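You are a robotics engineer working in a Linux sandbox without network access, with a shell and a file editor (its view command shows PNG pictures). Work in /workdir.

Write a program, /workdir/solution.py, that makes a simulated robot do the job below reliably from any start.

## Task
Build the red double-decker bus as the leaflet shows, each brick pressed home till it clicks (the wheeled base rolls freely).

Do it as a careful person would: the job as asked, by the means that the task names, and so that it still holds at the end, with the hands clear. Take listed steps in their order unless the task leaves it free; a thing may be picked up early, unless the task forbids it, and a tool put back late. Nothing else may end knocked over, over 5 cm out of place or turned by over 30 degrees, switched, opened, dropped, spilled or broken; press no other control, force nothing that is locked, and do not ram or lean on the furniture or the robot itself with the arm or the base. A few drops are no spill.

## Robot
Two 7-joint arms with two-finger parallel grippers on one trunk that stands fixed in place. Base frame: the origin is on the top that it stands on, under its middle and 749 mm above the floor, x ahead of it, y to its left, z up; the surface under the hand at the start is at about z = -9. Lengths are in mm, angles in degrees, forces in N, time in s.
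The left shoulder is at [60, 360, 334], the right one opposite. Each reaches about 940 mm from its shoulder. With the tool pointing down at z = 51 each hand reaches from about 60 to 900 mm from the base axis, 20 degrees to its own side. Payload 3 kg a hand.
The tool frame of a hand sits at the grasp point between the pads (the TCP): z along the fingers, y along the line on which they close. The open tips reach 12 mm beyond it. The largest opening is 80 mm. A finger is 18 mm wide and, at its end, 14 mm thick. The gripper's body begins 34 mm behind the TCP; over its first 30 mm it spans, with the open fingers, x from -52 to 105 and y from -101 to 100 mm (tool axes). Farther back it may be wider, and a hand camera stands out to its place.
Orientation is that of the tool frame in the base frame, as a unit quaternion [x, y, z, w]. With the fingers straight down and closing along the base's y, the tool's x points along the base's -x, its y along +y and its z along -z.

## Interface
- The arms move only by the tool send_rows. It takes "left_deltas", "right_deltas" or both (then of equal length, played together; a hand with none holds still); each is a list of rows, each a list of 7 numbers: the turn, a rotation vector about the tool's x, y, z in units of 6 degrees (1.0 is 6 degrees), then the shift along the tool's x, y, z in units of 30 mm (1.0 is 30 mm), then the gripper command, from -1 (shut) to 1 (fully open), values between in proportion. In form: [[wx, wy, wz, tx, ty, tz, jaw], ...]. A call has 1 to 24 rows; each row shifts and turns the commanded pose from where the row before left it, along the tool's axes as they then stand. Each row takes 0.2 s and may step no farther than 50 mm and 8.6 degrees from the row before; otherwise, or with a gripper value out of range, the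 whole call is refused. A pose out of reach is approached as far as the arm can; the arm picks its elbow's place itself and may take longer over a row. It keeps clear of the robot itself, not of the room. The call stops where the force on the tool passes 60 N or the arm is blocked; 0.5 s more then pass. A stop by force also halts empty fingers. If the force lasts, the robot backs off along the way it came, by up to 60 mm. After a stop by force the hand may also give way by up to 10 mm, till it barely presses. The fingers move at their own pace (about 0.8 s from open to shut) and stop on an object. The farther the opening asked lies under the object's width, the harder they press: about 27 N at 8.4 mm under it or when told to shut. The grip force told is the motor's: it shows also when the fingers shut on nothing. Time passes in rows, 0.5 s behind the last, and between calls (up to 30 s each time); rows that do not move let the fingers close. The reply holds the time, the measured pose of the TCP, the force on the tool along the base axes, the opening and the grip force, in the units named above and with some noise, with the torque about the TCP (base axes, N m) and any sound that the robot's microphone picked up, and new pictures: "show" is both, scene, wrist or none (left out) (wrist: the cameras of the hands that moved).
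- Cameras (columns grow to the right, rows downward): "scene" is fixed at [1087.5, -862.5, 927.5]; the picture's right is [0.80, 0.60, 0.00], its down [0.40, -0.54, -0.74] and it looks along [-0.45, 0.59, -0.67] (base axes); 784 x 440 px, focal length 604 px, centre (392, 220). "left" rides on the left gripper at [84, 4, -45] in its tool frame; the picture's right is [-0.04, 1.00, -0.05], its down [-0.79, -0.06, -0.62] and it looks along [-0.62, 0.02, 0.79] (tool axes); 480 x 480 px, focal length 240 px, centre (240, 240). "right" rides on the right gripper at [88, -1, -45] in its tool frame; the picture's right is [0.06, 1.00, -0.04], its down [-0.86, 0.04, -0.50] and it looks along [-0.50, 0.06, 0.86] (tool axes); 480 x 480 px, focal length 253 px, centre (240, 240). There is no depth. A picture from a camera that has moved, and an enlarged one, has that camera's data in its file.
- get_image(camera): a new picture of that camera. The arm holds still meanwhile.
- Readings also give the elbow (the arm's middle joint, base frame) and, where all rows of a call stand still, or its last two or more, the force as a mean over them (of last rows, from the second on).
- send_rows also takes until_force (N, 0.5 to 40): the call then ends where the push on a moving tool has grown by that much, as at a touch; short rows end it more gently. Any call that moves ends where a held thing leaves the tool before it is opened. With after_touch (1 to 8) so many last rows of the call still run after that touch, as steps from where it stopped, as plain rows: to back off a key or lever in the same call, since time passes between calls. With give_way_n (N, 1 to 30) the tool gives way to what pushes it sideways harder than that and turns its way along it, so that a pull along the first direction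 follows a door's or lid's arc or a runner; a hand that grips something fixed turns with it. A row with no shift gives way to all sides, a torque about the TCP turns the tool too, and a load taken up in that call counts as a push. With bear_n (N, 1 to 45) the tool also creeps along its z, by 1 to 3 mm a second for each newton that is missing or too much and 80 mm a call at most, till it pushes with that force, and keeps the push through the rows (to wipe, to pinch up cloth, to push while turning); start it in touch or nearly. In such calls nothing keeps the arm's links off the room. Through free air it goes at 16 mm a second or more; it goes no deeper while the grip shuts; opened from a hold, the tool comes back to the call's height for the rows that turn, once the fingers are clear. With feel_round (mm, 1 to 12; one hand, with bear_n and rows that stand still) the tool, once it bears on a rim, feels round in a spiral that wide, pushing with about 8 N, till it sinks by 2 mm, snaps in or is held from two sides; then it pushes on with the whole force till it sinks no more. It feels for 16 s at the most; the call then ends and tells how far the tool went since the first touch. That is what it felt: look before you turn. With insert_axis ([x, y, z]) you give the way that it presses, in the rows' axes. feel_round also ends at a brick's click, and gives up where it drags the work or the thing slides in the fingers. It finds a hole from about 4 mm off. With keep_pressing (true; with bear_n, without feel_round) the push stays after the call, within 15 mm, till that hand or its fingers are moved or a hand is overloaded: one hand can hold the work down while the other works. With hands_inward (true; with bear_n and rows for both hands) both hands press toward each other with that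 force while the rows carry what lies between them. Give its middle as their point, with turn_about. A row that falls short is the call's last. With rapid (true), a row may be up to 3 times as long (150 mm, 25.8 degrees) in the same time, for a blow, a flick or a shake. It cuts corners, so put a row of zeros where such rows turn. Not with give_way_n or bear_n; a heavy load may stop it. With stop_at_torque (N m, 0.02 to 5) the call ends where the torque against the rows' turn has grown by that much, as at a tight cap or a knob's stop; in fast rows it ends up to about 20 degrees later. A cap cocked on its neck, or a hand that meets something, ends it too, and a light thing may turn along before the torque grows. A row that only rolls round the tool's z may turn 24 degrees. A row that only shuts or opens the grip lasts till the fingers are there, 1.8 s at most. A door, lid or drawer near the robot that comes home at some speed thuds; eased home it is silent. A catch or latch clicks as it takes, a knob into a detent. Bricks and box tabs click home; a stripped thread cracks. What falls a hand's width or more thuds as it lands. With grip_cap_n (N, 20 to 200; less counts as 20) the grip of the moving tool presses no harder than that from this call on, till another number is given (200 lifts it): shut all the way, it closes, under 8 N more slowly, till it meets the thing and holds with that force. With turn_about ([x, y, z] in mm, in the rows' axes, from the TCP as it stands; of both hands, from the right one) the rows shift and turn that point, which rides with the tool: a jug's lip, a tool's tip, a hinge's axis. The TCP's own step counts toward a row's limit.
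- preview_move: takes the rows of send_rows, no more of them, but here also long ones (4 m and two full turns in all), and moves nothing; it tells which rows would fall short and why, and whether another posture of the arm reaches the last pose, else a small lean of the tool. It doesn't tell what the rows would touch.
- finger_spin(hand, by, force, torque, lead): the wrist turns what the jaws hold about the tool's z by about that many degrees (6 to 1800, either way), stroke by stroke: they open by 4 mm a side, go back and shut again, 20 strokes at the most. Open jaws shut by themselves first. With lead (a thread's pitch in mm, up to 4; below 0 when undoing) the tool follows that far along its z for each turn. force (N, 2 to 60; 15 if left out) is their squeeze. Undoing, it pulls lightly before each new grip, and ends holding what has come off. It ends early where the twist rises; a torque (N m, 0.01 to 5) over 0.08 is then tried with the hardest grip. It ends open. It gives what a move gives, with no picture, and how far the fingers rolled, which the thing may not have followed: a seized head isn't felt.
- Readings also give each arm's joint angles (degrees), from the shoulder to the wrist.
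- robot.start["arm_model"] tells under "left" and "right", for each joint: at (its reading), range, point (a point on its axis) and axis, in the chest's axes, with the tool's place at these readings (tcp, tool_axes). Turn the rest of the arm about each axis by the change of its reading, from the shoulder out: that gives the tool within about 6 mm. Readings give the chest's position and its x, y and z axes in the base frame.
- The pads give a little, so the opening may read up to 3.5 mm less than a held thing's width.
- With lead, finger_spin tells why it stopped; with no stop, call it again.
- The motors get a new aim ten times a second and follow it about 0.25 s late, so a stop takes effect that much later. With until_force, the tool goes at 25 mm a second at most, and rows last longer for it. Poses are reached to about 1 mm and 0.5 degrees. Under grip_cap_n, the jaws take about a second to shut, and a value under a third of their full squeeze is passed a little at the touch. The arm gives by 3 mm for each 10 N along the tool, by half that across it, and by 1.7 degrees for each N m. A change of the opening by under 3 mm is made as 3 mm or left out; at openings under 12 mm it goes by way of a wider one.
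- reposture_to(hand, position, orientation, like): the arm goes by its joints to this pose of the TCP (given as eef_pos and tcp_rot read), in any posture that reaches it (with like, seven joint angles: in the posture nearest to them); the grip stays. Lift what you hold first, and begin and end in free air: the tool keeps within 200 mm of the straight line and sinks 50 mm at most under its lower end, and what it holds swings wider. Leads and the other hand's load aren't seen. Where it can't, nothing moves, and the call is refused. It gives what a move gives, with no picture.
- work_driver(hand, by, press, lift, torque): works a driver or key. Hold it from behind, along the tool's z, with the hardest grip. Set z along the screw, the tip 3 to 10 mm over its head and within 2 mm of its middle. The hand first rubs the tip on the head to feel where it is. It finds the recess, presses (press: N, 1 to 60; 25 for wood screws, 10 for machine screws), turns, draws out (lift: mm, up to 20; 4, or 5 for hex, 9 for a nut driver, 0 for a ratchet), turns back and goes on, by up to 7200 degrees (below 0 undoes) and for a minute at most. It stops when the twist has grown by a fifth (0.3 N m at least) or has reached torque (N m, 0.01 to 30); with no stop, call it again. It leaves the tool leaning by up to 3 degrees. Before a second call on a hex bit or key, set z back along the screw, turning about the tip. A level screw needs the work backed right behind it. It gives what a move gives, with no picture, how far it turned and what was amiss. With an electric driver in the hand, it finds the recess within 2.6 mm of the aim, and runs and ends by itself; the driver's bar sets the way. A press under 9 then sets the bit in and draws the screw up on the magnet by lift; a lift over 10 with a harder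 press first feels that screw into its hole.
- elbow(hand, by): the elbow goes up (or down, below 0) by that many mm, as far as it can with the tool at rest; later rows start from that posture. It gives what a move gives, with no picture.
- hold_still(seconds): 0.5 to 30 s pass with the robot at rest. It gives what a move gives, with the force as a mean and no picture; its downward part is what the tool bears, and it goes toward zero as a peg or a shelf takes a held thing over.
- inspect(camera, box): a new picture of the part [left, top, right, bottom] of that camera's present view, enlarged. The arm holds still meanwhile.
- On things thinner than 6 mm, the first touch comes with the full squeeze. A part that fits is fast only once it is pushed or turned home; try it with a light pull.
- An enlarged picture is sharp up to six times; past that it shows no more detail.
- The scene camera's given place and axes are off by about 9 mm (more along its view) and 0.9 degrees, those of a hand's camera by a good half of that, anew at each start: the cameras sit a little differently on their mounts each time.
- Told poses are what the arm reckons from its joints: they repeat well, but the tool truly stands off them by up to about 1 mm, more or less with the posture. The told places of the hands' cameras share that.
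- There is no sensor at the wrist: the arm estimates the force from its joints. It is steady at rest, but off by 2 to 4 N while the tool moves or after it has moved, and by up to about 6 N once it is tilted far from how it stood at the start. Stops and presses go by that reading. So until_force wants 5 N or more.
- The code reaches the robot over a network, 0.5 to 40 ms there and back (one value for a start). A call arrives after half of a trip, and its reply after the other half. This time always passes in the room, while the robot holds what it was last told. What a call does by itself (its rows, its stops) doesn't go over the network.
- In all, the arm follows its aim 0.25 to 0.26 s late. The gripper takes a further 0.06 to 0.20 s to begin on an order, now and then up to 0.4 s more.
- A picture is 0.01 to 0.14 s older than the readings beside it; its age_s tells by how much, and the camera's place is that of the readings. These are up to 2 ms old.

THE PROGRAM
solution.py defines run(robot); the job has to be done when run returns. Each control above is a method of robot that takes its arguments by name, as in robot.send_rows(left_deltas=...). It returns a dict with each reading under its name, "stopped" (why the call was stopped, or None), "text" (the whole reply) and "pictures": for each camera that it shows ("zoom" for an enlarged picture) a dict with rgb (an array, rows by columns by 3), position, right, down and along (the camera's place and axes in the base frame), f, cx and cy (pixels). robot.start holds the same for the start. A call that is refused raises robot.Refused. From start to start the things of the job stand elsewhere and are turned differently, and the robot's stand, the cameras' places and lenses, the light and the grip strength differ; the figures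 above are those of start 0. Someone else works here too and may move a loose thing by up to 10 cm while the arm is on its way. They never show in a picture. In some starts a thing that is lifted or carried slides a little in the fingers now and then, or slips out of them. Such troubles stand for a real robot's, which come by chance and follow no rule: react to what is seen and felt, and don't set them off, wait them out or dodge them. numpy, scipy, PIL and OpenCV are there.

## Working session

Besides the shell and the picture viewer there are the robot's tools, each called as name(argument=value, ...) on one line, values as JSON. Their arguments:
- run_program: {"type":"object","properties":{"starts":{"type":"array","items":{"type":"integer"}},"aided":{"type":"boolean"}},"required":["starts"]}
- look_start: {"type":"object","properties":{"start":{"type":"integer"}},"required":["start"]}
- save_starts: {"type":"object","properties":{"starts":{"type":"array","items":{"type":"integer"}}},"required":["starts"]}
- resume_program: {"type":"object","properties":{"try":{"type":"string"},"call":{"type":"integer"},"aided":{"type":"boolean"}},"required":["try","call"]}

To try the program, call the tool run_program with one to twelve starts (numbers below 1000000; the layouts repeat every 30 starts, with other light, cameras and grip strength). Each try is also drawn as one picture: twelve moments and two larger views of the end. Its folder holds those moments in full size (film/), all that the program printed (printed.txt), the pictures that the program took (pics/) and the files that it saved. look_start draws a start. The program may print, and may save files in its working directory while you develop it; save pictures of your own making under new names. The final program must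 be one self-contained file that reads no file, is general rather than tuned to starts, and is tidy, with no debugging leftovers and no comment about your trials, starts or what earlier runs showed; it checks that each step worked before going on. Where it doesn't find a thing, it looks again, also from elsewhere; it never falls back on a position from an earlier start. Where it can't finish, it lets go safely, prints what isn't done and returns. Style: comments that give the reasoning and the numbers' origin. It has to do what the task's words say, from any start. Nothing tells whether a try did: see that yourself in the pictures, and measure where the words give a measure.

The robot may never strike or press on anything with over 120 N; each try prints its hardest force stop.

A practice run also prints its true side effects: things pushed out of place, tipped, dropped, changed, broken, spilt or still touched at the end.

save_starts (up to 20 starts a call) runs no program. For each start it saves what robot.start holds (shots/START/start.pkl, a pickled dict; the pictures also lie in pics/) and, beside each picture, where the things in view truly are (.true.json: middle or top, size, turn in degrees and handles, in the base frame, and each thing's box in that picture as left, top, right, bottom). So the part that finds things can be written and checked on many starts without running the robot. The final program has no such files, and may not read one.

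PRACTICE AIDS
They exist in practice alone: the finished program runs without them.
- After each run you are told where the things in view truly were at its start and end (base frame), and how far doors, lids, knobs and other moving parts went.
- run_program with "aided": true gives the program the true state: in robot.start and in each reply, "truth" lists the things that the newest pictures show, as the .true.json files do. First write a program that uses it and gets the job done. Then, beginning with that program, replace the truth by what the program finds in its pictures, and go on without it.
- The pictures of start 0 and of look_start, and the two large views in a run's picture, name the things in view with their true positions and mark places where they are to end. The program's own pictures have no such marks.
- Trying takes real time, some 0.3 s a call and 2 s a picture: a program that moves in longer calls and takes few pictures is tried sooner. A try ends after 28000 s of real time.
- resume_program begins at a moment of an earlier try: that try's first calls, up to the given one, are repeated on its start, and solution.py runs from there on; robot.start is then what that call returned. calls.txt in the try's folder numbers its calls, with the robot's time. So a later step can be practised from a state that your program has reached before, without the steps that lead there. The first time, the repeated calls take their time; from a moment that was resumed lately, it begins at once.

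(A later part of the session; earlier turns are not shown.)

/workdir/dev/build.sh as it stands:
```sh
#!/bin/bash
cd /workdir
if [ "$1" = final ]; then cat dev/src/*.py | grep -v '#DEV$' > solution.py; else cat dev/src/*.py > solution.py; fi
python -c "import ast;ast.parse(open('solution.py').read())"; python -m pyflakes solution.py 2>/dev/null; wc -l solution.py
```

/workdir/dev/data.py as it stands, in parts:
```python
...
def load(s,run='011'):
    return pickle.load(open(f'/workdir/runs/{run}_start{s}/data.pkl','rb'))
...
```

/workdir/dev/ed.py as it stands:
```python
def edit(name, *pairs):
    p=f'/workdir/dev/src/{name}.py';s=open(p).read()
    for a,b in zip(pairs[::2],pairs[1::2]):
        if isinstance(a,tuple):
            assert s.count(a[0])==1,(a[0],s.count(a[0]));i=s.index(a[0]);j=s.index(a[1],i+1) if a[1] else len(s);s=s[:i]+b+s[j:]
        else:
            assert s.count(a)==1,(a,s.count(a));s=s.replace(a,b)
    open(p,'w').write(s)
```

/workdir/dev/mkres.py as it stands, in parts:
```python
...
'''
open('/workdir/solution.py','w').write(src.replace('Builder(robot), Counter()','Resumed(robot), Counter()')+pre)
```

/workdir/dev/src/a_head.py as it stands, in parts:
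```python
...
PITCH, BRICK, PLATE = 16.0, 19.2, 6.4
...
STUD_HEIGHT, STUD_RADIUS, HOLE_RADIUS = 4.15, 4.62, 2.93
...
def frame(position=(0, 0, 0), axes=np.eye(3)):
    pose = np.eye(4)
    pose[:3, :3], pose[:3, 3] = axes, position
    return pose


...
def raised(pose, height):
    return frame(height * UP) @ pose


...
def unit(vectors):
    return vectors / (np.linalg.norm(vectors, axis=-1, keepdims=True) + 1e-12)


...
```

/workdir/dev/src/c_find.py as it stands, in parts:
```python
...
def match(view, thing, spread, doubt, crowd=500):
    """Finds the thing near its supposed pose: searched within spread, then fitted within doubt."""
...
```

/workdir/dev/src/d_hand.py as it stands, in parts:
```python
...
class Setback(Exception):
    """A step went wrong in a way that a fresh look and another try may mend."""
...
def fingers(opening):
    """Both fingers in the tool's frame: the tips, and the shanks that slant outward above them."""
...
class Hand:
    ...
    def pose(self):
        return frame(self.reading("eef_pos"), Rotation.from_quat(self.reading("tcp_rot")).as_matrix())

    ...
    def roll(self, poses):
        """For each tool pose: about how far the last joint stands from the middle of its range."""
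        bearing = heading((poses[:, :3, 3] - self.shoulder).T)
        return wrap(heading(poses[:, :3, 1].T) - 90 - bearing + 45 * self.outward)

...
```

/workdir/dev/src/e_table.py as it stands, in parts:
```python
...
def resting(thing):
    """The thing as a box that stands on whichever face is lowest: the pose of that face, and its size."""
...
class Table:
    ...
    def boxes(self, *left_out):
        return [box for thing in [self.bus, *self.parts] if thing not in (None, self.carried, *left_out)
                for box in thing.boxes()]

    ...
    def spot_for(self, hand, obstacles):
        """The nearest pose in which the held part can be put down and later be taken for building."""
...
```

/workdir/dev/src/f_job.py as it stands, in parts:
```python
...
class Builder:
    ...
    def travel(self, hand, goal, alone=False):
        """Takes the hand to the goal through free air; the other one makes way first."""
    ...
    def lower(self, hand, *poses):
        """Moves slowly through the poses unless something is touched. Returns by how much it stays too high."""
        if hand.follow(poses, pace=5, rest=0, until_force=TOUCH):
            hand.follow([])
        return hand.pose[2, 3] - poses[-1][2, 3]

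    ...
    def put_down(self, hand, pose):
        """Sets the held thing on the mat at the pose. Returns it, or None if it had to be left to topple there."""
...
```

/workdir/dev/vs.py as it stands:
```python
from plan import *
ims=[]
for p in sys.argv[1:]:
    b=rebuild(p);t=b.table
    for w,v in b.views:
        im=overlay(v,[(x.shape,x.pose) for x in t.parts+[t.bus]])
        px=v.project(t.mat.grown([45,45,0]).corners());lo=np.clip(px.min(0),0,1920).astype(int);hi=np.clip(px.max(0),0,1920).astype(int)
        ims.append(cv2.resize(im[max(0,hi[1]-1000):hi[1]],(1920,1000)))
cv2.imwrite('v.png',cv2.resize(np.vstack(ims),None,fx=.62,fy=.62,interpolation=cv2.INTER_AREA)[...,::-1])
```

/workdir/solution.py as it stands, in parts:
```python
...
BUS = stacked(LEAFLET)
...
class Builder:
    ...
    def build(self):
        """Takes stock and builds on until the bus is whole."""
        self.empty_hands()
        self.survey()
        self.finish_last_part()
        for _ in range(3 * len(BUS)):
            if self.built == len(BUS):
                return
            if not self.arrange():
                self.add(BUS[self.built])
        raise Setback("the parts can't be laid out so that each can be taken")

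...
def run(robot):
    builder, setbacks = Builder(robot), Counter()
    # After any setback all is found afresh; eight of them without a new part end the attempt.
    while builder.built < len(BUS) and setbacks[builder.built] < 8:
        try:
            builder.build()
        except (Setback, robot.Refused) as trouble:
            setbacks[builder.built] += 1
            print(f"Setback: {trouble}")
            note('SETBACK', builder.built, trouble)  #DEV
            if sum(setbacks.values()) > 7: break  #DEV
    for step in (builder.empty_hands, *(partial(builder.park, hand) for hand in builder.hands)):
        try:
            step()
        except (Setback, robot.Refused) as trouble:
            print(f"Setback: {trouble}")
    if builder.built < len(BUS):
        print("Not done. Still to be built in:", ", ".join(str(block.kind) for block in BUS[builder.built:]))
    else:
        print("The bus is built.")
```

```bash
cd /workdir/runs; sed -n 28,66p 036_start528/log.txt | cut -c1-110; sed -n 73,114p 036_start528/log.txt | cut -c1-110 | grep -v "straighten"; sed -n 166,215p 036_start528/log.txt | cut -c1-150 | grep -v "straighten\|^    [a-z]* [0-9]"; cd ../dev; python vs.py ../runs/036_start528/survey2.pkl
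```

```text
   cal right blue 2x4 brick 0.93 [ 1.97  5.85  6.83  0.02  0.09 -0.04] 1.37 [ 505.69 -111.46    5.71]
   straighten [   9.   13.   20.  135.   -8.   32. -124.] [  30.   12.   -1.  136.    0.   32. -130.] [-0.   -
   cal right blue 2x4 brick 0.92 [ 1.82  5.91  7.07  0.07  0.12 -0.05] 1.41 [ 505.73 -111.51    5.45]
mat [507.73  41.93   5.45] 7.23 [170. 350.   0.] 0.78 board [290.14  72.39  -3.55] 7.78 0.84
    red 2x2 brick [ 438.5 -101.8    5.1] 49 tilt 0 (array([ 1.03, -0.55]), [0.86, 0.8], [385])
    blue 2x4 brick [ 505.8 -111.5    5.8] 38 tilt 0 (array([-0.61, -0.37]), [0.93, 0.82], [700])
    red 2x4 brick [474.1  73.8   5.5] 86 tilt 0 (array([ 0.81, -0.5 ]), [0.84, 0.81], [324, 681])
    red 2x4 brick [403.4 120.3   5.8] 52 tilt 2 (array([ 0.95, -0.55]), [0.89, 0.83], [313, 734])
    blue 2x4 brick [ 425.1 -195.8    5.3] 3 tilt 0 (array([-0.62, -0.38]), [0.9, 0.9], [778])
    yellow 2x2 brick [379.1 -97.1   5.2] -3 tilt 0 (array([0.31, 0.75]), [0.88, 0.87], [447])
    white 2x3 plate [ 648.3 -155.     5.5] 128 tilt 1 (array([-0.16, -0.22]), [0.84, 0.84], [372, 518])
    white 2x4 plate [ 693.3 -262.     5.3] 130 tilt 1 (array([-0.15, -0.22]), [0.83, 0.81], [450, 629])
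    red 2x4 brick [417.6 216.8   4.6] 163 tilt 0 (array([ 0.83, -0.5 ]), [0.77, 0.91], [314, 695])
    black 2x2 brick [636.5 130.    5.2] 104 tilt 0 (array([-0.17, -0.26]), [0.83, 0.78], [384])
    white 2x3 plate [ 403.8 -270.7    5.4] 27 tilt 1 (array([-0.16, -0.23]), [0.87, 0.88], [230, 414])
    red 2x5 plate [560.8 212.1   5.3] 33 tilt 1 (array([ 0.69, -0.25]), [0.8, 0.8], [346, 731])
    blue 2x4 brick [452.6 325.9   5.2] 119 tilt 0 (array([-0.47, -0.34]), [0.77, 0.0], [301])
    red 2x5 plate [616.6 339.6   5. ] 60 tilt 0 (array([ 0.69, -0.25]), [0.73, 0.84], [298, 629])
    black 2x10 base [578.   72.    5.4] 101 tilt 1 (array([-0.16, -0.26]), [0.75, 0.69], [270, 1146])
    black 2x2 brick [339.8 200.    4.8] 176 tilt 0 (array([-0.17, -0.27]), [0.72, 0.81], [353])
    red 2x4 brick [ 493.5 -305.8    4.3] 151 tilt 0 (array([ 0.74, -0.47]), [0.75, 0.0], [285])
    blue 2x4 brick [700.9 -65.9   2.6] 97 tilt 21 (array([-0.66, -0.4 ]), [0.78, 0.74], [561])
SITE [497.72  49.71   5.45] 142.23 from [577.99  71.96   5.36] 100.77
MOVE blue 2x4 brick [700.94 -65.86   2.62] 80.8
   examine right blue 2x4 brick mark 0.89 change [ 1.18 -0.02 -0.65  0.28  0.02 -0.08] z -3.45 tilt 21.74
   hover right yaw 270 lean 16.3 open 72.6 cost -7.25 mark 0.86 [ 0.14  0.32  0.38  0.25  0.06 -0.03]
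   shut short -0.14 z 14.45 err [ 0.53 -0.14 -0.14] 62.9 46.5 [-0.1  0.8 -1.9] 113.3
   load mark 0.79 [-0.26 -0.43  0.51 -0.07 -0.1  -0.11] sd [0.04 0.12 0.05 0.13 0.1  0.2 ]
   put blue 2x4 brick [ 591.75 -209.56    5.45] 82.42 tipped 0.0 lean 5.69 short 0.89 [-0.7  0.8  1.9] [ 45.5 
MOVE red 2x4 brick [474.13  73.8    5.45] 121.0
   examine left red 2x4 brick mark 0.89 change [ 0.67  0.78  0.31  0.24  0.14 -0.1 ] z 0.31 tilt 0.28
   hover left yaw 180 lean 0.0 open 40.6 cost -7.25 mark 0.91 [-0.26 -0.43  0.15  0.04  0.17  0.07]
   shut short 0.04 z 19.14 err [-0.41  0.47  0.14] 30.7 46.4 [-1.9 -0.5  2.1] 134.9
   load mark 0.89 [ 0.    0.09  0.19  0.03 -0.08 -0.15] sd [0.14 0.03 0.07 0.11 0.07 0.07]
   put red 2x4 brick [503.04 258.49   5.76] 52.06 tipped 0.0 lean 0.25 short 0.84 [-2.6  0.1  5.1] [  10.5   2
MOVE red 2x4 brick [403.42 120.33   5.76] 142.6
   straighten [   4.    6.   29.  153.   -8.   22. -177.] [  32.    5.    3.  153.   -1.   22. -183.] [-0.2  -
   examine left red 2x4 brick mark 0.89 change [ 0.58  0.17  0.17  0.12 -0.06  0.01] z 0.17 tilt 0.14
   hover left yaw 270 lean 0.0 open 72.6 cost -7.25 mark 0.92 [-0.14 -0.48  0.06 -0.24  0.16 -0.05]
mat [507.83  42.07   5.93] 7.26 [169.89 349.77   0.  ] 0.79 board [290.34  72.55  -3.07] 7.74 0.83
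    red 2x2 brick [ 438.5 -101.4    5.5] 49 tilt 0 (array([ 1.02, -0.55]), [0.84, 0.82], [389])
    blue 2x4 brick [ 505.1 -112.4    5.9] 38 tilt 0 (array([-0.62, -0.38]), [0.93, 0.82], [666])
    yellow 2x2 brick [378.1 -98.7   5.6] -3 tilt 0 (array([0.31, 0.74]), [0.9, 0.86], [428])
    white 2x3 plate [ 648.5 -155.1    5.8] 128 tilt 1 (array([-0.16, -0.23]), [0.86, 0.84], [385, 531])
    blue 2x4 brick [ 425.4 -196.     5.8] 3 tilt 0 (array([-0.6 , -0.39]), [0.91, 0.89], [780])
    red 2x5 plate [560.8 212.1   5.6] 33 tilt 1 (array([ 0.68, -0.25]), [0.84, 0.8], [367, 768])
    black 2x2 brick [636.3 130.2   5.6] 104 tilt 0 (array([-0.17, -0.27]), [0.84, 0.74], [373])
    blue 2x4 brick [ 591.1 -214.     5.9] 82 tilt 0 (array([-0.58, -0.37]), [0.88, 0.81], [700])
    blue 2x4 brick [452.5 326.    5.6] 119 tilt 0 (array([-0.48, -0.34]), [0.77, 0.85], [412])
    red 2x5 plate [616.7 338.8   5.8] 60 tilt 0 (array([ 0.7 , -0.25]), [0.83, 0.72], [336, 689])
    white 2x3 plate [ 403.9 -270.8    5.8] 27 tilt 1 (array([-0.16, -0.23]), [0.86, 0.0], [162, 272])
    white 2x4 plate [ 693.3 -262.2    5.9] 130 tilt 0 (array([-0.15, -0.22]), [0.84, 0.81], [466, 638])
    red 2x4 brick [509.3 257.    5. ] 52 tilt 0 (array([ 0.76, -0.48]), [0.78, 0.83], [305, 652])
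    black 2x10 base [577.8  72.2   5.6] 101 tilt 1 (array([-0.16, -0.26]), [0.74, 0.68], [316, 1115])
    red 2x4 brick [387.4 266.4   5.1] 163 tilt 0 (array([ 0.88, -0.52]), [0.62, 0.92], [300, 499])
    black 2x2 brick [340.1 199.5   5.2] 176 tilt 0 (array([-0.17, -0.27]), [0.8, 0.81], [370])
    red 2x4 brick [ 493.6 -306.     4.6] 151 tilt 0 (array([ 0.71, -0.47]), [0.76, 0.0], [133, 294])
    red 2x2 brick [377.2 319.8   7.5] 81 tilt 22 (array([ 1.  , -0.54]), [0.66, 0.0], [129])
mat [507.91  42.03   5.93] 7.17 [169.71 349.37   0.  ] 0.8 board [290.09  71.94  -3.07] 7.85 0.82
    red 2x2 brick [439.9 -99.9   5.9] 139 tilt 1 (array([ 1.13, -0.59]), [0.85, 0.82], [412])
    blue 2x4 brick [ 506.3 -111.4    6. ] 38 tilt 0 (array([-0.62, -0.38]), [0.93, 0.82], [724])
    blue 2x4 brick [ 425.6 -195.9    5.7] 3 tilt 0 (array([-0.63, -0.39]), [0.91, 0.91], [582])
    yellow 2x2 brick [377.6 -99.5   5.6] 87 tilt 0 (array([0.3 , 0.71]), [0.86, 0.88], [441])
    red 2x5 plate [560.4 211.7   5.6] 33 tilt 1 (array([ 0.77, -0.24]), [0.86, 0.8], [236, 786])
    red 2x4 brick [509.4 257.4   5. ] 52 tilt 0 (array([ 0.95, -0.55]), [0.81, 0.87], [338, 656])
    blue 2x4 brick [ 591.3 -214.     5.9] 82 tilt 0 (array([-0.61, -0.38]), [0.9, 0.82], [632])
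    white 2x3 plate [ 648.8 -155.     5.8] 128 tilt 2 (array([-0.15, -0.22]), [0.88, 0.83], [396, 530])
    black 2x2 brick [335.  197.4   6.1] 87 tilt 6 (array([-0.16, -0.25]), [0.79, 0.87], [120, 348])
    white 2x3 plate [ 404.2 -270.7    5.8] 27 tilt 1 (array([-0.16, -0.23]), [0.9, 0.0], [207, 290])
    blue 2x4 brick [452.  325.6   5.8] 119 tilt 0 (array([-0.49, -0.34]), [0.79, 0.0], [314])
    white 2x4 plate [ 693.5 -262.     5.8] 130 tilt 1 (array([-0.15, -0.23]), [0.85, 0.82], [381, 485])
    red 2x5 plate [613.7 338.9   5.6] 60 tilt 0 (array([ 0.66, -0.24]), [0.73, 0.87], [147, 482])
    black 2x2 brick [636.1 129.5   5.7] 104 tilt 1 (array([-0.17, -0.26]), [0.82, 0.8], [391])
    red 2x4 brick [384.4 265.4   5.8] 163 tilt 1 (array([ 0.75, -0.47]), [0.66, 0.0], [146, 200])
    red 2x4 brick [ 493.8 -305.6    4.9] 151 tilt 0 (array([ 0.77, -0.48]), [0.77, 0.0], [136, 298])
    black 2x10 base [577.8  71.1   4.9] 101 tilt 1 (array([-0.16, -0.25]), [0.69, 0.69], [237, 1057])
    red 2x2 brick [377.  318.9   8. ] 81 tilt 22 (array([ 0.96, -0.53]), [0.66, 0.0], [133])
   hunt red 2x4 brick still missing 0 (array([374.85, 303.53,  17.39]), np.float64(22.599086422116994))
mat [507.79  42.11   5.93] 7.18 [169.82 349.61   0.  ] 0.79 board [289.98  72.    -3.07] 7.81 0.84
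mat [507.88  42.19   5.93] 7.25 [169.86 349.71   0.  ] 0.79 board [290.7   72.23  -3.07] 7.78 0.82
   hunt red 2x4 brick still missing 0 (array([375.04, 301.91,  18.57]), np.float64(22.898205002306014))
MOVE red 2x4 brick [375.04 301.91  18.57] 401.1
   examine left red 2x4 brick mark 0.81 change [-0.43 -1.5   0.18 -1.08  0.23 -0.24] z 12.63 tilt 22.69
   hover left yaw 0 lean 22.69 open 40.6 cost -7.25 mark 0.91 [ 0.02  0.38 -0.28  0.88 -0.38  0.08]
   shut short 0.11 z 30.27 err [0.13 0.29 0.11] 30.7 47.1 [-2.6  0.7  0.9] 448.7
   load mark 0.86 [ 0.08 -0.08  0.55 -0.07  0.14  0.03] sd [0.14 0.03 0.08 0.12 0.07 0.07]
      stopped 455.8 stopped in row 8 (left hand): the force on the tool changed by as much as was asked; the commanded pose now li [535.2 353.7  25.2]
   put red 2x4 brick [535.11 353.86   5.93] -157.82 tipped 0.0 lean 1.02 short 0.87 [-0.5 -0.3  3. ] [  23.9   27.6  -18.3  138.5   26.7   17.1 -175.9
MOVE BUS [577.81  72.1    5.49] [497.72  49.71   5.45] 142.23
```

View /workdir/dev/v.png

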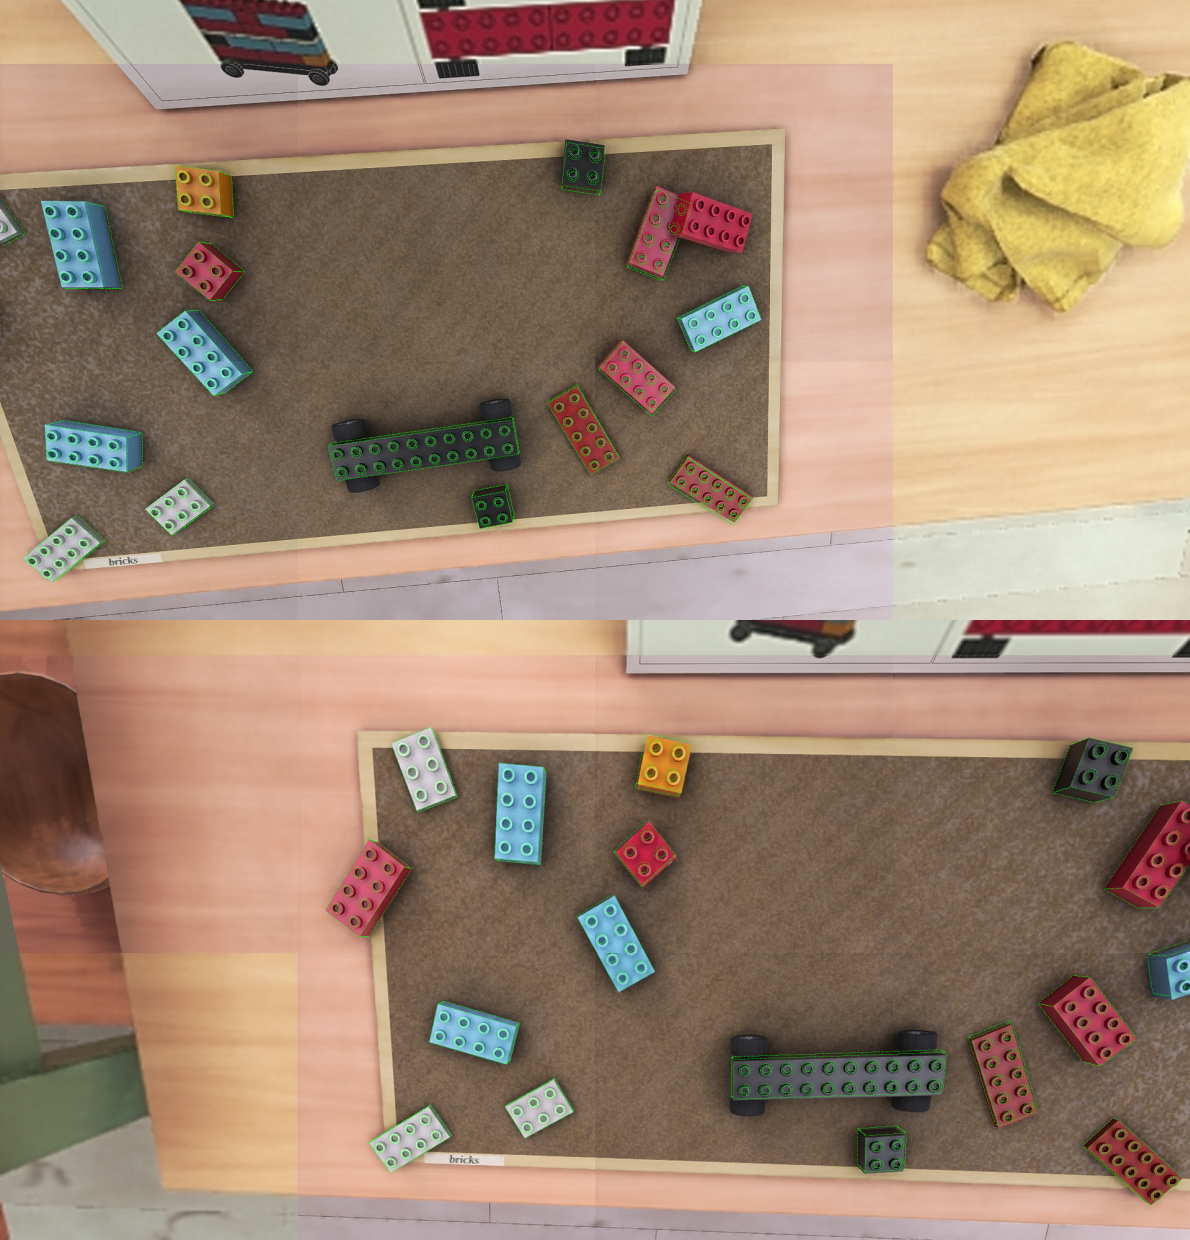

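```bash
cd /workdir/dev; cat > mv.py <<'EOF'
"""mv.py log: positions in successive surveys near a point"""
import sys,re,numpy as np
p=np.array(list(map(float,sys.argv[2:4])))
for i,l in enumerate(open(sys.argv[1]),1):
    m=re.match(r'(    |   put )(\w+ 2x\d+ \w+) \[\s*([-\d.]+)\s+([-\d.]+)\s+([-\d.]+)\s*\] (\S+)',l)
    if l.startswith('mat') or l.startswith('SETBACK'): print(i,l[:60].strip())
    elif m and np.hypot(*(p-[float(m[3]),float(m[4])]))<95: print(i,l[:70].rstrip())
EOF
python mv.py ../runs/036_start523/log.txt 567 -220; echo; python mv.py ../runs/036_start7781/log.txt 554 67 | head -30; sed -n 150,160p ../runs/036_start7781/log.txt | cut -c1-170
```

```text
1 mat [488.53 -16.58   0.  ] -6.07 [169.2  348.29   0.  ] 0.67
5     yellow 2x2 brick [ 508.1 -181.5    0.2] 24 tilt 1 (array([0.18, 0.
13     white 2x3 plate [ 610.8 -173.7   -0.1] 131 tilt 1 (array([-0.19, -
30 mat [492.66 -10.06   2.66] -5.9 [169.78 349.52   0.  ] 0.76
34     yellow 2x2 brick [ 513.6 -174.5    2.6] 24 tilt 0 (array([0.18, 0.
40     white 2x3 plate [ 616.5 -166.4    2.7] 131 tilt 1 (array([-0.19, -
62    put white 2x3 plate [ 566.91 -219.63    2.77] -125.81 tipped 0.0 le
244 SETBACK 9 the fingers met something beside the white 2x3 pla
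246 mat [492.15 -10.26   2.83] -5.99 [169.84 349.66   0.  ] 0.78
250     white 2x3 plate [ 565.3 -220.     2.9] 54 tilt 0 (array([-0.19, -0
251     red 2x2 brick [ 602.7 -245.1    2.8] 61 tilt 0 (array([ 1.1 , -0.3

1 mat [529.99  25.89   0.  ] 4.47 [169.76 349.49   0.  ] 0.65
2     blue 2x4 brick [490.8  75.2  -0.9] 94 tilt 0 (array([-0.56, -0.3 ]
8     red 2x4 brick [625.   16.9  -0.4] 147 tilt 2 (array([ 0.82, -0.14]
9     red 2x4 brick [619.2 104.6  -0.8] 14 tilt 1 (array([ 0.87, -0.15])
16     black 2x2 brick [523.3  11.9  -0.3] 54 tilt 1 (array([-0.2 , -0.12
30 mat [533.97  28.52   4.01] 4.11 [169.74 349.45   0.  ] 0.74
32     blue 2x4 brick [493.3  77.    4.2] 94 tilt 1 (array([-0.57, -0.3 ]
37     red 2x4 brick [623.7 106.8   3.9] 15 tilt 0 (array([ 0.87, -0.16])
39     red 2x4 brick [629.6  17.9   3.8] 147 tilt 1 (array([ 0.82, -0.14]
45     black 2x2 brick [526.4  13.1   3.6] 53 tilt 0 (array([-0.2 , -0.12
78    put red 2x4 brick [535.65  95.64   3.59] 78.78 tipped 0.0 lean 0.38
138 SETBACK 3 the yellow 2x2 brick slipped out of the fingers
141 mat [534.19  28.62   3.5 ] 4.13 [169.95 349.9    0.  ] 0.8 b
150     red 2x4 brick [628.6  17.2   3.3] 146 tilt 0 (array([ 0.79, -0.14]
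165    put blue 2x4 brick [553.38  67.16   4.03] -116.02 tipped 0.0 lean 0
166 SETBACK 3 the blue 2x4 brick met something as it was put dow
168 mat [534.4   28.7    4.03] 4.09 [169.77 349.5    0.  ] 0.8 b
172     blue 2x4 brick [555.5  67.2   3.9] 64 tilt 1 (array([-0.57, -0.3 ]
178     red 2x4 brick [629.   17.4   3.5] 146 tilt 0 (array([ 0.76, -0.14]
547 SETBACK 17 the red 2x5 plate slipped out of the fingers
548 mat [533.87  28.76   3.55] 4.13 [169.86 349.7    0.  ] 0.83
    red 2x4 brick [628.6  17.2   3.3] 146 tilt 0 (array([ 0.79, -0.14]), [0.78, 0.78], [302, 616])
    red 2x5 plate [427.4  -1.8   3.3] 4 tilt 1 (array([ 0.72, -0.3 ]), [0.77, 0.77], [362, 695])
    blue 2x4 brick [ 600.2 -279.7    3.2] 156 tilt 0 (array([-0.56, -0.28]), [0.76, 0.82], [627])
    red 2x2 brick [687.6 176.2   0.1] 144 tilt 0 (array([ 0.84, -0.14]), [0.82, 0.73], [361])
    red 2x4 brick [677.1 -87.    2.9] 154 tilt 0 (array([ 0.93, -0.13]), [0.75, 0.78], [289, 590])
    white 2x4 plate [ 682.2 -255.3    3.7] 46 tilt 1 (array([-0.18, -0.08]), [0.83, 0.75], [395, 583])
    black 2x2 brick [576.9 -26.1   3. ] 49 tilt 0 (array([-0.2 , -0.12]), [0.71, 0.67], [275])
    black 2x2 brick [ 581.  -211.     3.2] 64 tilt 1 (array([-0.2 , -0.09]), [0.74, 0.76], [337])
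MOVE blue 2x4 brick [574.87 -77.15   3.5 ] 327.1
   examine right blue 2x4 brick mark 0.87 change [ 0.63  0.49  0.53 -0.07  0.05 -0.06] z 0.53 tilt 0.09
   hover right yaw 270 lean 0.0 open 72.6 cost -7.25 mark 0.91 [-0.09  0.53 -0.08 -0.2   0.07 -0.03]
```

```bash
cd /workdir/dev; cp -r src src_bak32; cat > e.py <<'EOF'
from ed import edit
edit('e_table',
'''    def spot_for(self, hand, obstacles):
        """The nearest pose in which the held part can be put down and later be taken for building."""
''','''    def spot_for(self, hand, obstacles, beyond=0.0):
        """The nearest pose, beyond so many mm if may be, where the held part can lie and be taken for building."""
''',
'''        cost = distance + abs(hand.roll(tools) - hand.roll(hand.pose[None])) / 3
''','''        cost = distance + abs(hand.roll(tools) - hand.roll(hand.pose[None])) / 3 + 999 * (distance < beyond)
''')
edit('f_job',
'''        self.travel(hand, raised(grip.pose, hover - grip.pose[2, 3]))
''','''        # The fingers come down along the thing's sides, which slant if it lies askew.
        across = unit(grip.pose[:3, 1] * [1, 1, 0])
        aside = frame(BRICK * (resting(thing)[0][:3, 2] @ across) * across)
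        self.travel(hand, aside @ raised(grip.pose, hover - grip.pose[2, 3]))
''',
'''        short = self.lower(hand, *(raised(goal, height) for height in np.arange(2, -probe - 1, -2))) - probe
''','''        short = self.lower(hand, aside @ raised(goal, BRICK),
                           *(raised(goal, height) for height in np.arange(2, -probe - 1, -2))) - probe
''',
'''    def put_down(self, hand, pose):
''','''    def put_down(self, hand, pose, anyhow=False):
''',
'''        for _ in range(2):   # the wandering force reading may feign a touch
            short = self.lower(hand, raised(goal, 1), raised(goal, -0.5))
            if short < 4:
                break
''','''        short = self.lower(hand, raised(goal, 1), raised(goal, -0.5))
        if short > PLATE + STUD_HEIGHT - 1.5 and not anyhow:   # the lowest thing that could lie there
            raise Setback(f"the {hand.load.kind} met something as it was put down")
''',
'''        if short > 4:
            raise Setback(f"the {thing.kind} met something as it was put down")
''','',
'''        """Puts down whatever is still held, and opens the fingers."""
''','''        """Puts down whatever is still held, away from where things went wrong, and opens the fingers."""
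''',
'''                self.put_down(hand, table.bus.pose if table.carried else table.spot_for(hand, table.boxes()))
''','''                spot = table.bus.pose if table.carried else table.spot_for(hand, table.boxes(), beyond=130)
                self.put_down(hand, spot, anyhow=True)
''')
EOF
PYTHONPATH=. python e.py; ./build.sh; grep -n "SETBACK\|MOVE red" ../runs/036_start528/log.txt; grep -n " 15[0-9]\.\| 16[0-9]\.\| 14[0-9]\.\| 17[0-9]\." ../runs/036_start528/calls.txt | head -30
```

```text
1981 solution.py
57:MOVE red 2x4 brick [474.13  73.8    5.45] 121.0
63:MOVE red 2x4 brick [403.42 120.33   5.76] 142.6
72:SETBACK 1 the red 2x4 brick met something as it was put down
115:MOVE red 2x4 brick [374.85 303.53  17.39] 217.2
120:SETBACK 1 the fingers met something beside the red 2x4 brick
160:MOVE red 2x4 brick [374.88 302.69  19.02] 308.2
165:SETBACK 1 the fingers met something beside the red 2x4 brick
206:MOVE red 2x4 brick [375.04 301.91  18.57] 401.1
65:65 141.4 s send_rows
66:66 142.6 s send_rows
67:67 147.1 s send_rows
68:68 148.6 s reposture_to
69:69 148.6 s inspect
70:70 154.7 s send_rows
71:71 155.7 s send_rows
72:72 155.7 s inspect
73:73 157.5 s send_rows
74:74 159.4 s send_rows
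75:75 160.8 s send_rows
76:76 160.8 s inspect
77:77 163.7 s send_rows
78:78 164.9 s send_rows
79:79 165.7 s send_rows
80:80 166.6 s send_rows
81:81 167.4 s send_rows
82:82 168.5 s send_rows
83:83 172.5 s send_rows
84:84 173.9 s reposture_to
85:85 175.1 s reposture_to
86:86 175.1 s get_image
87:87 175.2 s inspect
88:88 175.2 s inspect
89:89 175.2 s inspect
90:90 175.3 s inspect
91:91 175.3 s inspect
92:92 175.4 s inspect
93:93 178.7 s send_rows
```

```bash
cd /workdir/dev; cat > stopat.py <<'EOF'
import sys
s=open('/workdir/solution.py').read()
s=s.replace("if self.built == len(BUS):\n                return",f"if self.built == {sys.argv[1]}:\n                raise SystemExit")
s=s.replace("        except (Setback, robot.Refused) as trouble:\n            setbacks","        except SystemExit: break\n        except (Setback, robot.Refused) as trouble:\n            setbacks")
open('/workdir/solution.py','w').write(s)
EOF
python mkres.py ../runs/036_start528/survey1.pkl 1; python stopat.py 2
```

```text
(no output)
```

resume_program(try="036_start528", call=83)

```text
start 528: the program ran to its end; ended at 367 s after 125 calls; force stops 0; side effects: none; picture: runs/037_start528/film.png
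truly, at the start (base frame, mm): black wheeled base middle [577.0, 73.0, 24.0], turned 101.0 degrees; red two-by-four brick middle [474.0, 75.0, 17.0], turned -93.0 degrees; red two-by-four brick middle [494.0, -305.0, 17.0], turned -29.0 degrees; yellow two-by-two brick middle [378.0, -98.0, 17.0], turned 87.0 degrees; black two-by-two brick middle [636.0, 131.0, 17.0], turned 104.0 degrees; light blue two-by-four brick middle [425.0, -196.0, 17.0], turned -176.0 degrees; light blue two-by-four brick middle [505.0, -111.0, 17.0], turned 38.0 degrees; white two-by-three building plate middle [648.0, -154.0, 11.0], turned -51.0 degrees; white two-by-four building plate middle [694.0, -261.0, 11.0], turned -50.0 degrees; white two-by-three building plate middle [404.0, -271.0, 11.0], turned -152.0 degrees; red two-by-four brick middle [404.0, 121.0, 17.0], turned 52.0 degrees; red two-by-four brick middle [415.0, 216.0, 17.0], turned 163.0 degrees; black two-by-two brick middle [337.0, 199.0, 17.0], turned -94.0 degrees; light blue two-by-four brick middle [705.0, -64.0, 13.0], turned 97.0 degrees; red two-by-two brick middle [439.0, -100.0, 17.0], turned -130.0 degrees; light blue two-by-four brick middle [452.0, 327.0, 17.0], turned -61.0 degrees
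truly, at the end (base frame, mm): black wheeled base middle [578.0, 74.0, 24.0], turned 101.0 degrees; red two-by-four brick middle [586.0, 26.0, 50.0], turned -79.0 degrees; red two-by-four brick middle [494.0, -305.0, 17.0], turned -29.0 degrees; yellow two-by-two brick middle [378.0, -98.0, 17.0], turned 87.0 degrees; black two-by-two brick middle [475.0, 13.0, 17.0], turned 97.0 degrees; light blue two-by-four brick middle [425.0, -196.0, 17.0], turned -176.0 degrees; light blue two-by-four brick middle [505.0, -111.0, 17.0], turned 38.0 degrees; white two-by-three building plate middle [648.0, -154.0, 11.0], turned -51.0 degrees; white two-by-four building plate middle [694.0, -261.0, 11.0], turned -50.0 degrees; white two-by-three building plate middle [404.0, -271.0, 11.0], turned -152.0 degrees; red two-by-four brick middle [397.0, 156.0, 17.0], turned 83.0 degrees; red two-by-four brick middle [384.0, 266.0, 17.0], turned 163.0 degrees; black two-by-two brick middle [337.0, 199.0, 17.0], turned -94.0 degrees; light blue two-by-four brick middle [591.0, -213.0, 17.0], turned 83.0 degrees; red two-by-two brick middle [439.0, -100.0, 17.0], turned -130.0 degrees; light blue two-by-four brick middle [452.0, 327.0, 17.0], turned -61.0 degrees
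Not done. Still to be built in: red 2x4 brick, yellow 2x2 brick, black 2x2 brick, blue 2x4 brick, blue 2x4 brick, white 2x3 plate, white 2x4 plate, white 2x3 plate, red 2x4 brick, red 2x4 brick, black 2x2 brick, blue 2x4 brick, red 2x2 brick, blue 2x4 brick, red 2x5 plate, red 2x5 plate
```

```bash
cd /workdir/runs/037_start528; cut -c1-170 log.txt | grep -v "stage\|press \|cal \|^    [a-z]* [0-9]\|straighten\|^mat" | head -40; cd /workdir/dev; ./build.sh
```

```text
   hunt red 2x4 brick still missing 0 (array([375.07, 303.26,  17.5 ]), np.float64(22.67753937978346))
MOVE red 2x4 brick [375.07 303.26  17.5 ] 217.2
   examine left red 2x4 brick mark 0.81 change [-0.32  1.46  0.78  2.05  0.36 -0.11] z 12.89 tilt 23.11
   hover left yaw 270 lean 23.11 open 72.6 cost -7.25 mark 0.87 [ 0.62 -1.03  0.44 -2.02 -0.11  0.03]
   shut short -0.1 z 32.55 err [ 0.17  0.31 -0.1 ] 62.6 46.1 [-0.5  0.9  1.7] 267.2
   load mark 0.83 [-0.03 -0.36 -0.28  0.14 -0.08  0.04] sd [0.03 0.12 0.07 0.14 0.12 0.18]
   put red 2x4 brick [397.32 155.41   5.45] 82.25 tipped 0.0 lean 1.87 short 1.16 [-0.6  0.6  1.4] [ 35.9  18.9  -2.6 153.4  11.8   9.4  13.9]
MOVE red 2x5 plate [560.68 211.53   5.45] 274.8
   examine left red 2x5 plate mark 0.86 change [ 0.7   1.47  0.32 -0.28  0.06 -0.12] z 0.32 tilt 0.28
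   hover left yaw 180 lean 0.0 open 40.6 cost -7.25 mark 0.93 [-1.05  0.28  0.23  0.1  -0.01 -0.01]
      stopped 288.9 stopped in row 10 (left hand): the force on the tool changed by as much as was asked; the commanded pose now l [559.  213.   18.1] [-0.6 -0.4  3.6] 40
   shut short -1.38 z 13.12 err [ 0.57 -0.3  -0.58] 30.7 47.2 [-2.2  1.8  1.1] 291.9
   load mark 0.86 [ 0.16  0.05  0.02  0.01  0.06 -0.08] sd [0.14 0.02 0.08 0.12 0.07 0.05]
      stopped 298.7 stopped in row 8 (left hand): the force on the tool changed by as much as was asked; the commanded pose now li [450.7  87.2  19.1] [-2.1 -2.1  1.7] 30
   put red 2x5 plate [450.52  87.24   5.78] 22.29 tipped 0.0 lean 0.32 short 0.94 [-2.  -2.   1.5] [  0.6  31.5  27.4 136.5 -43.   20.  -91.9]
MOVE black 2x2 brick [636.31 129.37   5.78] 300.6
   examine left black 2x2 brick mark 0.93 change [ 1.6   0.87 -0.36 -0.04  0.03  0.13] z -0.36 tilt 0.05
   hover left yaw 270 lean 0.0 open 40.6 cost -7.25 mark 0.95 [ 0.15 -1.29  0.34 -0.03  0.29 -0.21]
   shut short 0.28 z 19.28 err [0.39 0.03 0.28] 30.7 46.7 [-0.8  1.2  2.9] 315.7
   load mark 0.86 [ 0.35  0.01  0.24 -0.24  0.1  -0.08] sd [0.15 0.03 0.08 0.13 0.11 0.16]
   put black 2x2 brick [474.38  15.4    5.42] -172.74 tipped 0.0 lean 0.13 short 1.18 [-1.1  0.4  4.9] [ 65.7  34.8 -22.7 125.6  31.6  25.   24.9]
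ADD 1 red 2x4 brick [506.82 255.79   5.42] 323.5 cpu 71.41
   examine left red 2x4 brick mark 0.89 change [ 0.82  1.02  0.4  -0.17 -0.04 -0.06] z 0.4 tilt 0.17
   hover left yaw 180 lean 0.0 open 40.6 cost -7.25 mark 0.93 [-1.07  0.1   0.23  0.11  0.08  0.05]
   shut short 0.28 z 19.28 err [ 0.32 -0.09  0.28] 30.7 47.1 [-2.4 -0.3  2. ] 339.6
   load mark 0.87 [ 0.16  0.09  0.1  -0.02  0.04 -0.1 ] sd [0.14 0.03 0.07 0.11 0.07 0.07]
   bus mark 0.83 [ 0.53  1.61  0.7  -0.24 -0.08  0.15] sd [0.04 0.04 0.12 0.18 0.15 0.06] [ 14.  34.  19. 110. -16.  38. -37.]
      heard click 354.4
   pressed 0 0 click True True [ 0.37 -0.08  0.01  0.06 -0.35  0.25] [-0.8 -0.1  1.8]
   examine left black 2x10 base mark 0.77 change [ 0.1  -0.66 -0.4  -0.12  0.26 -0.41] z 0.07 tilt 0.26
   marks 0.85 0.71
   CHECK True [-0.04  0.49  0.78  0.31  0.21 -0.03]
1981 solution.py
```

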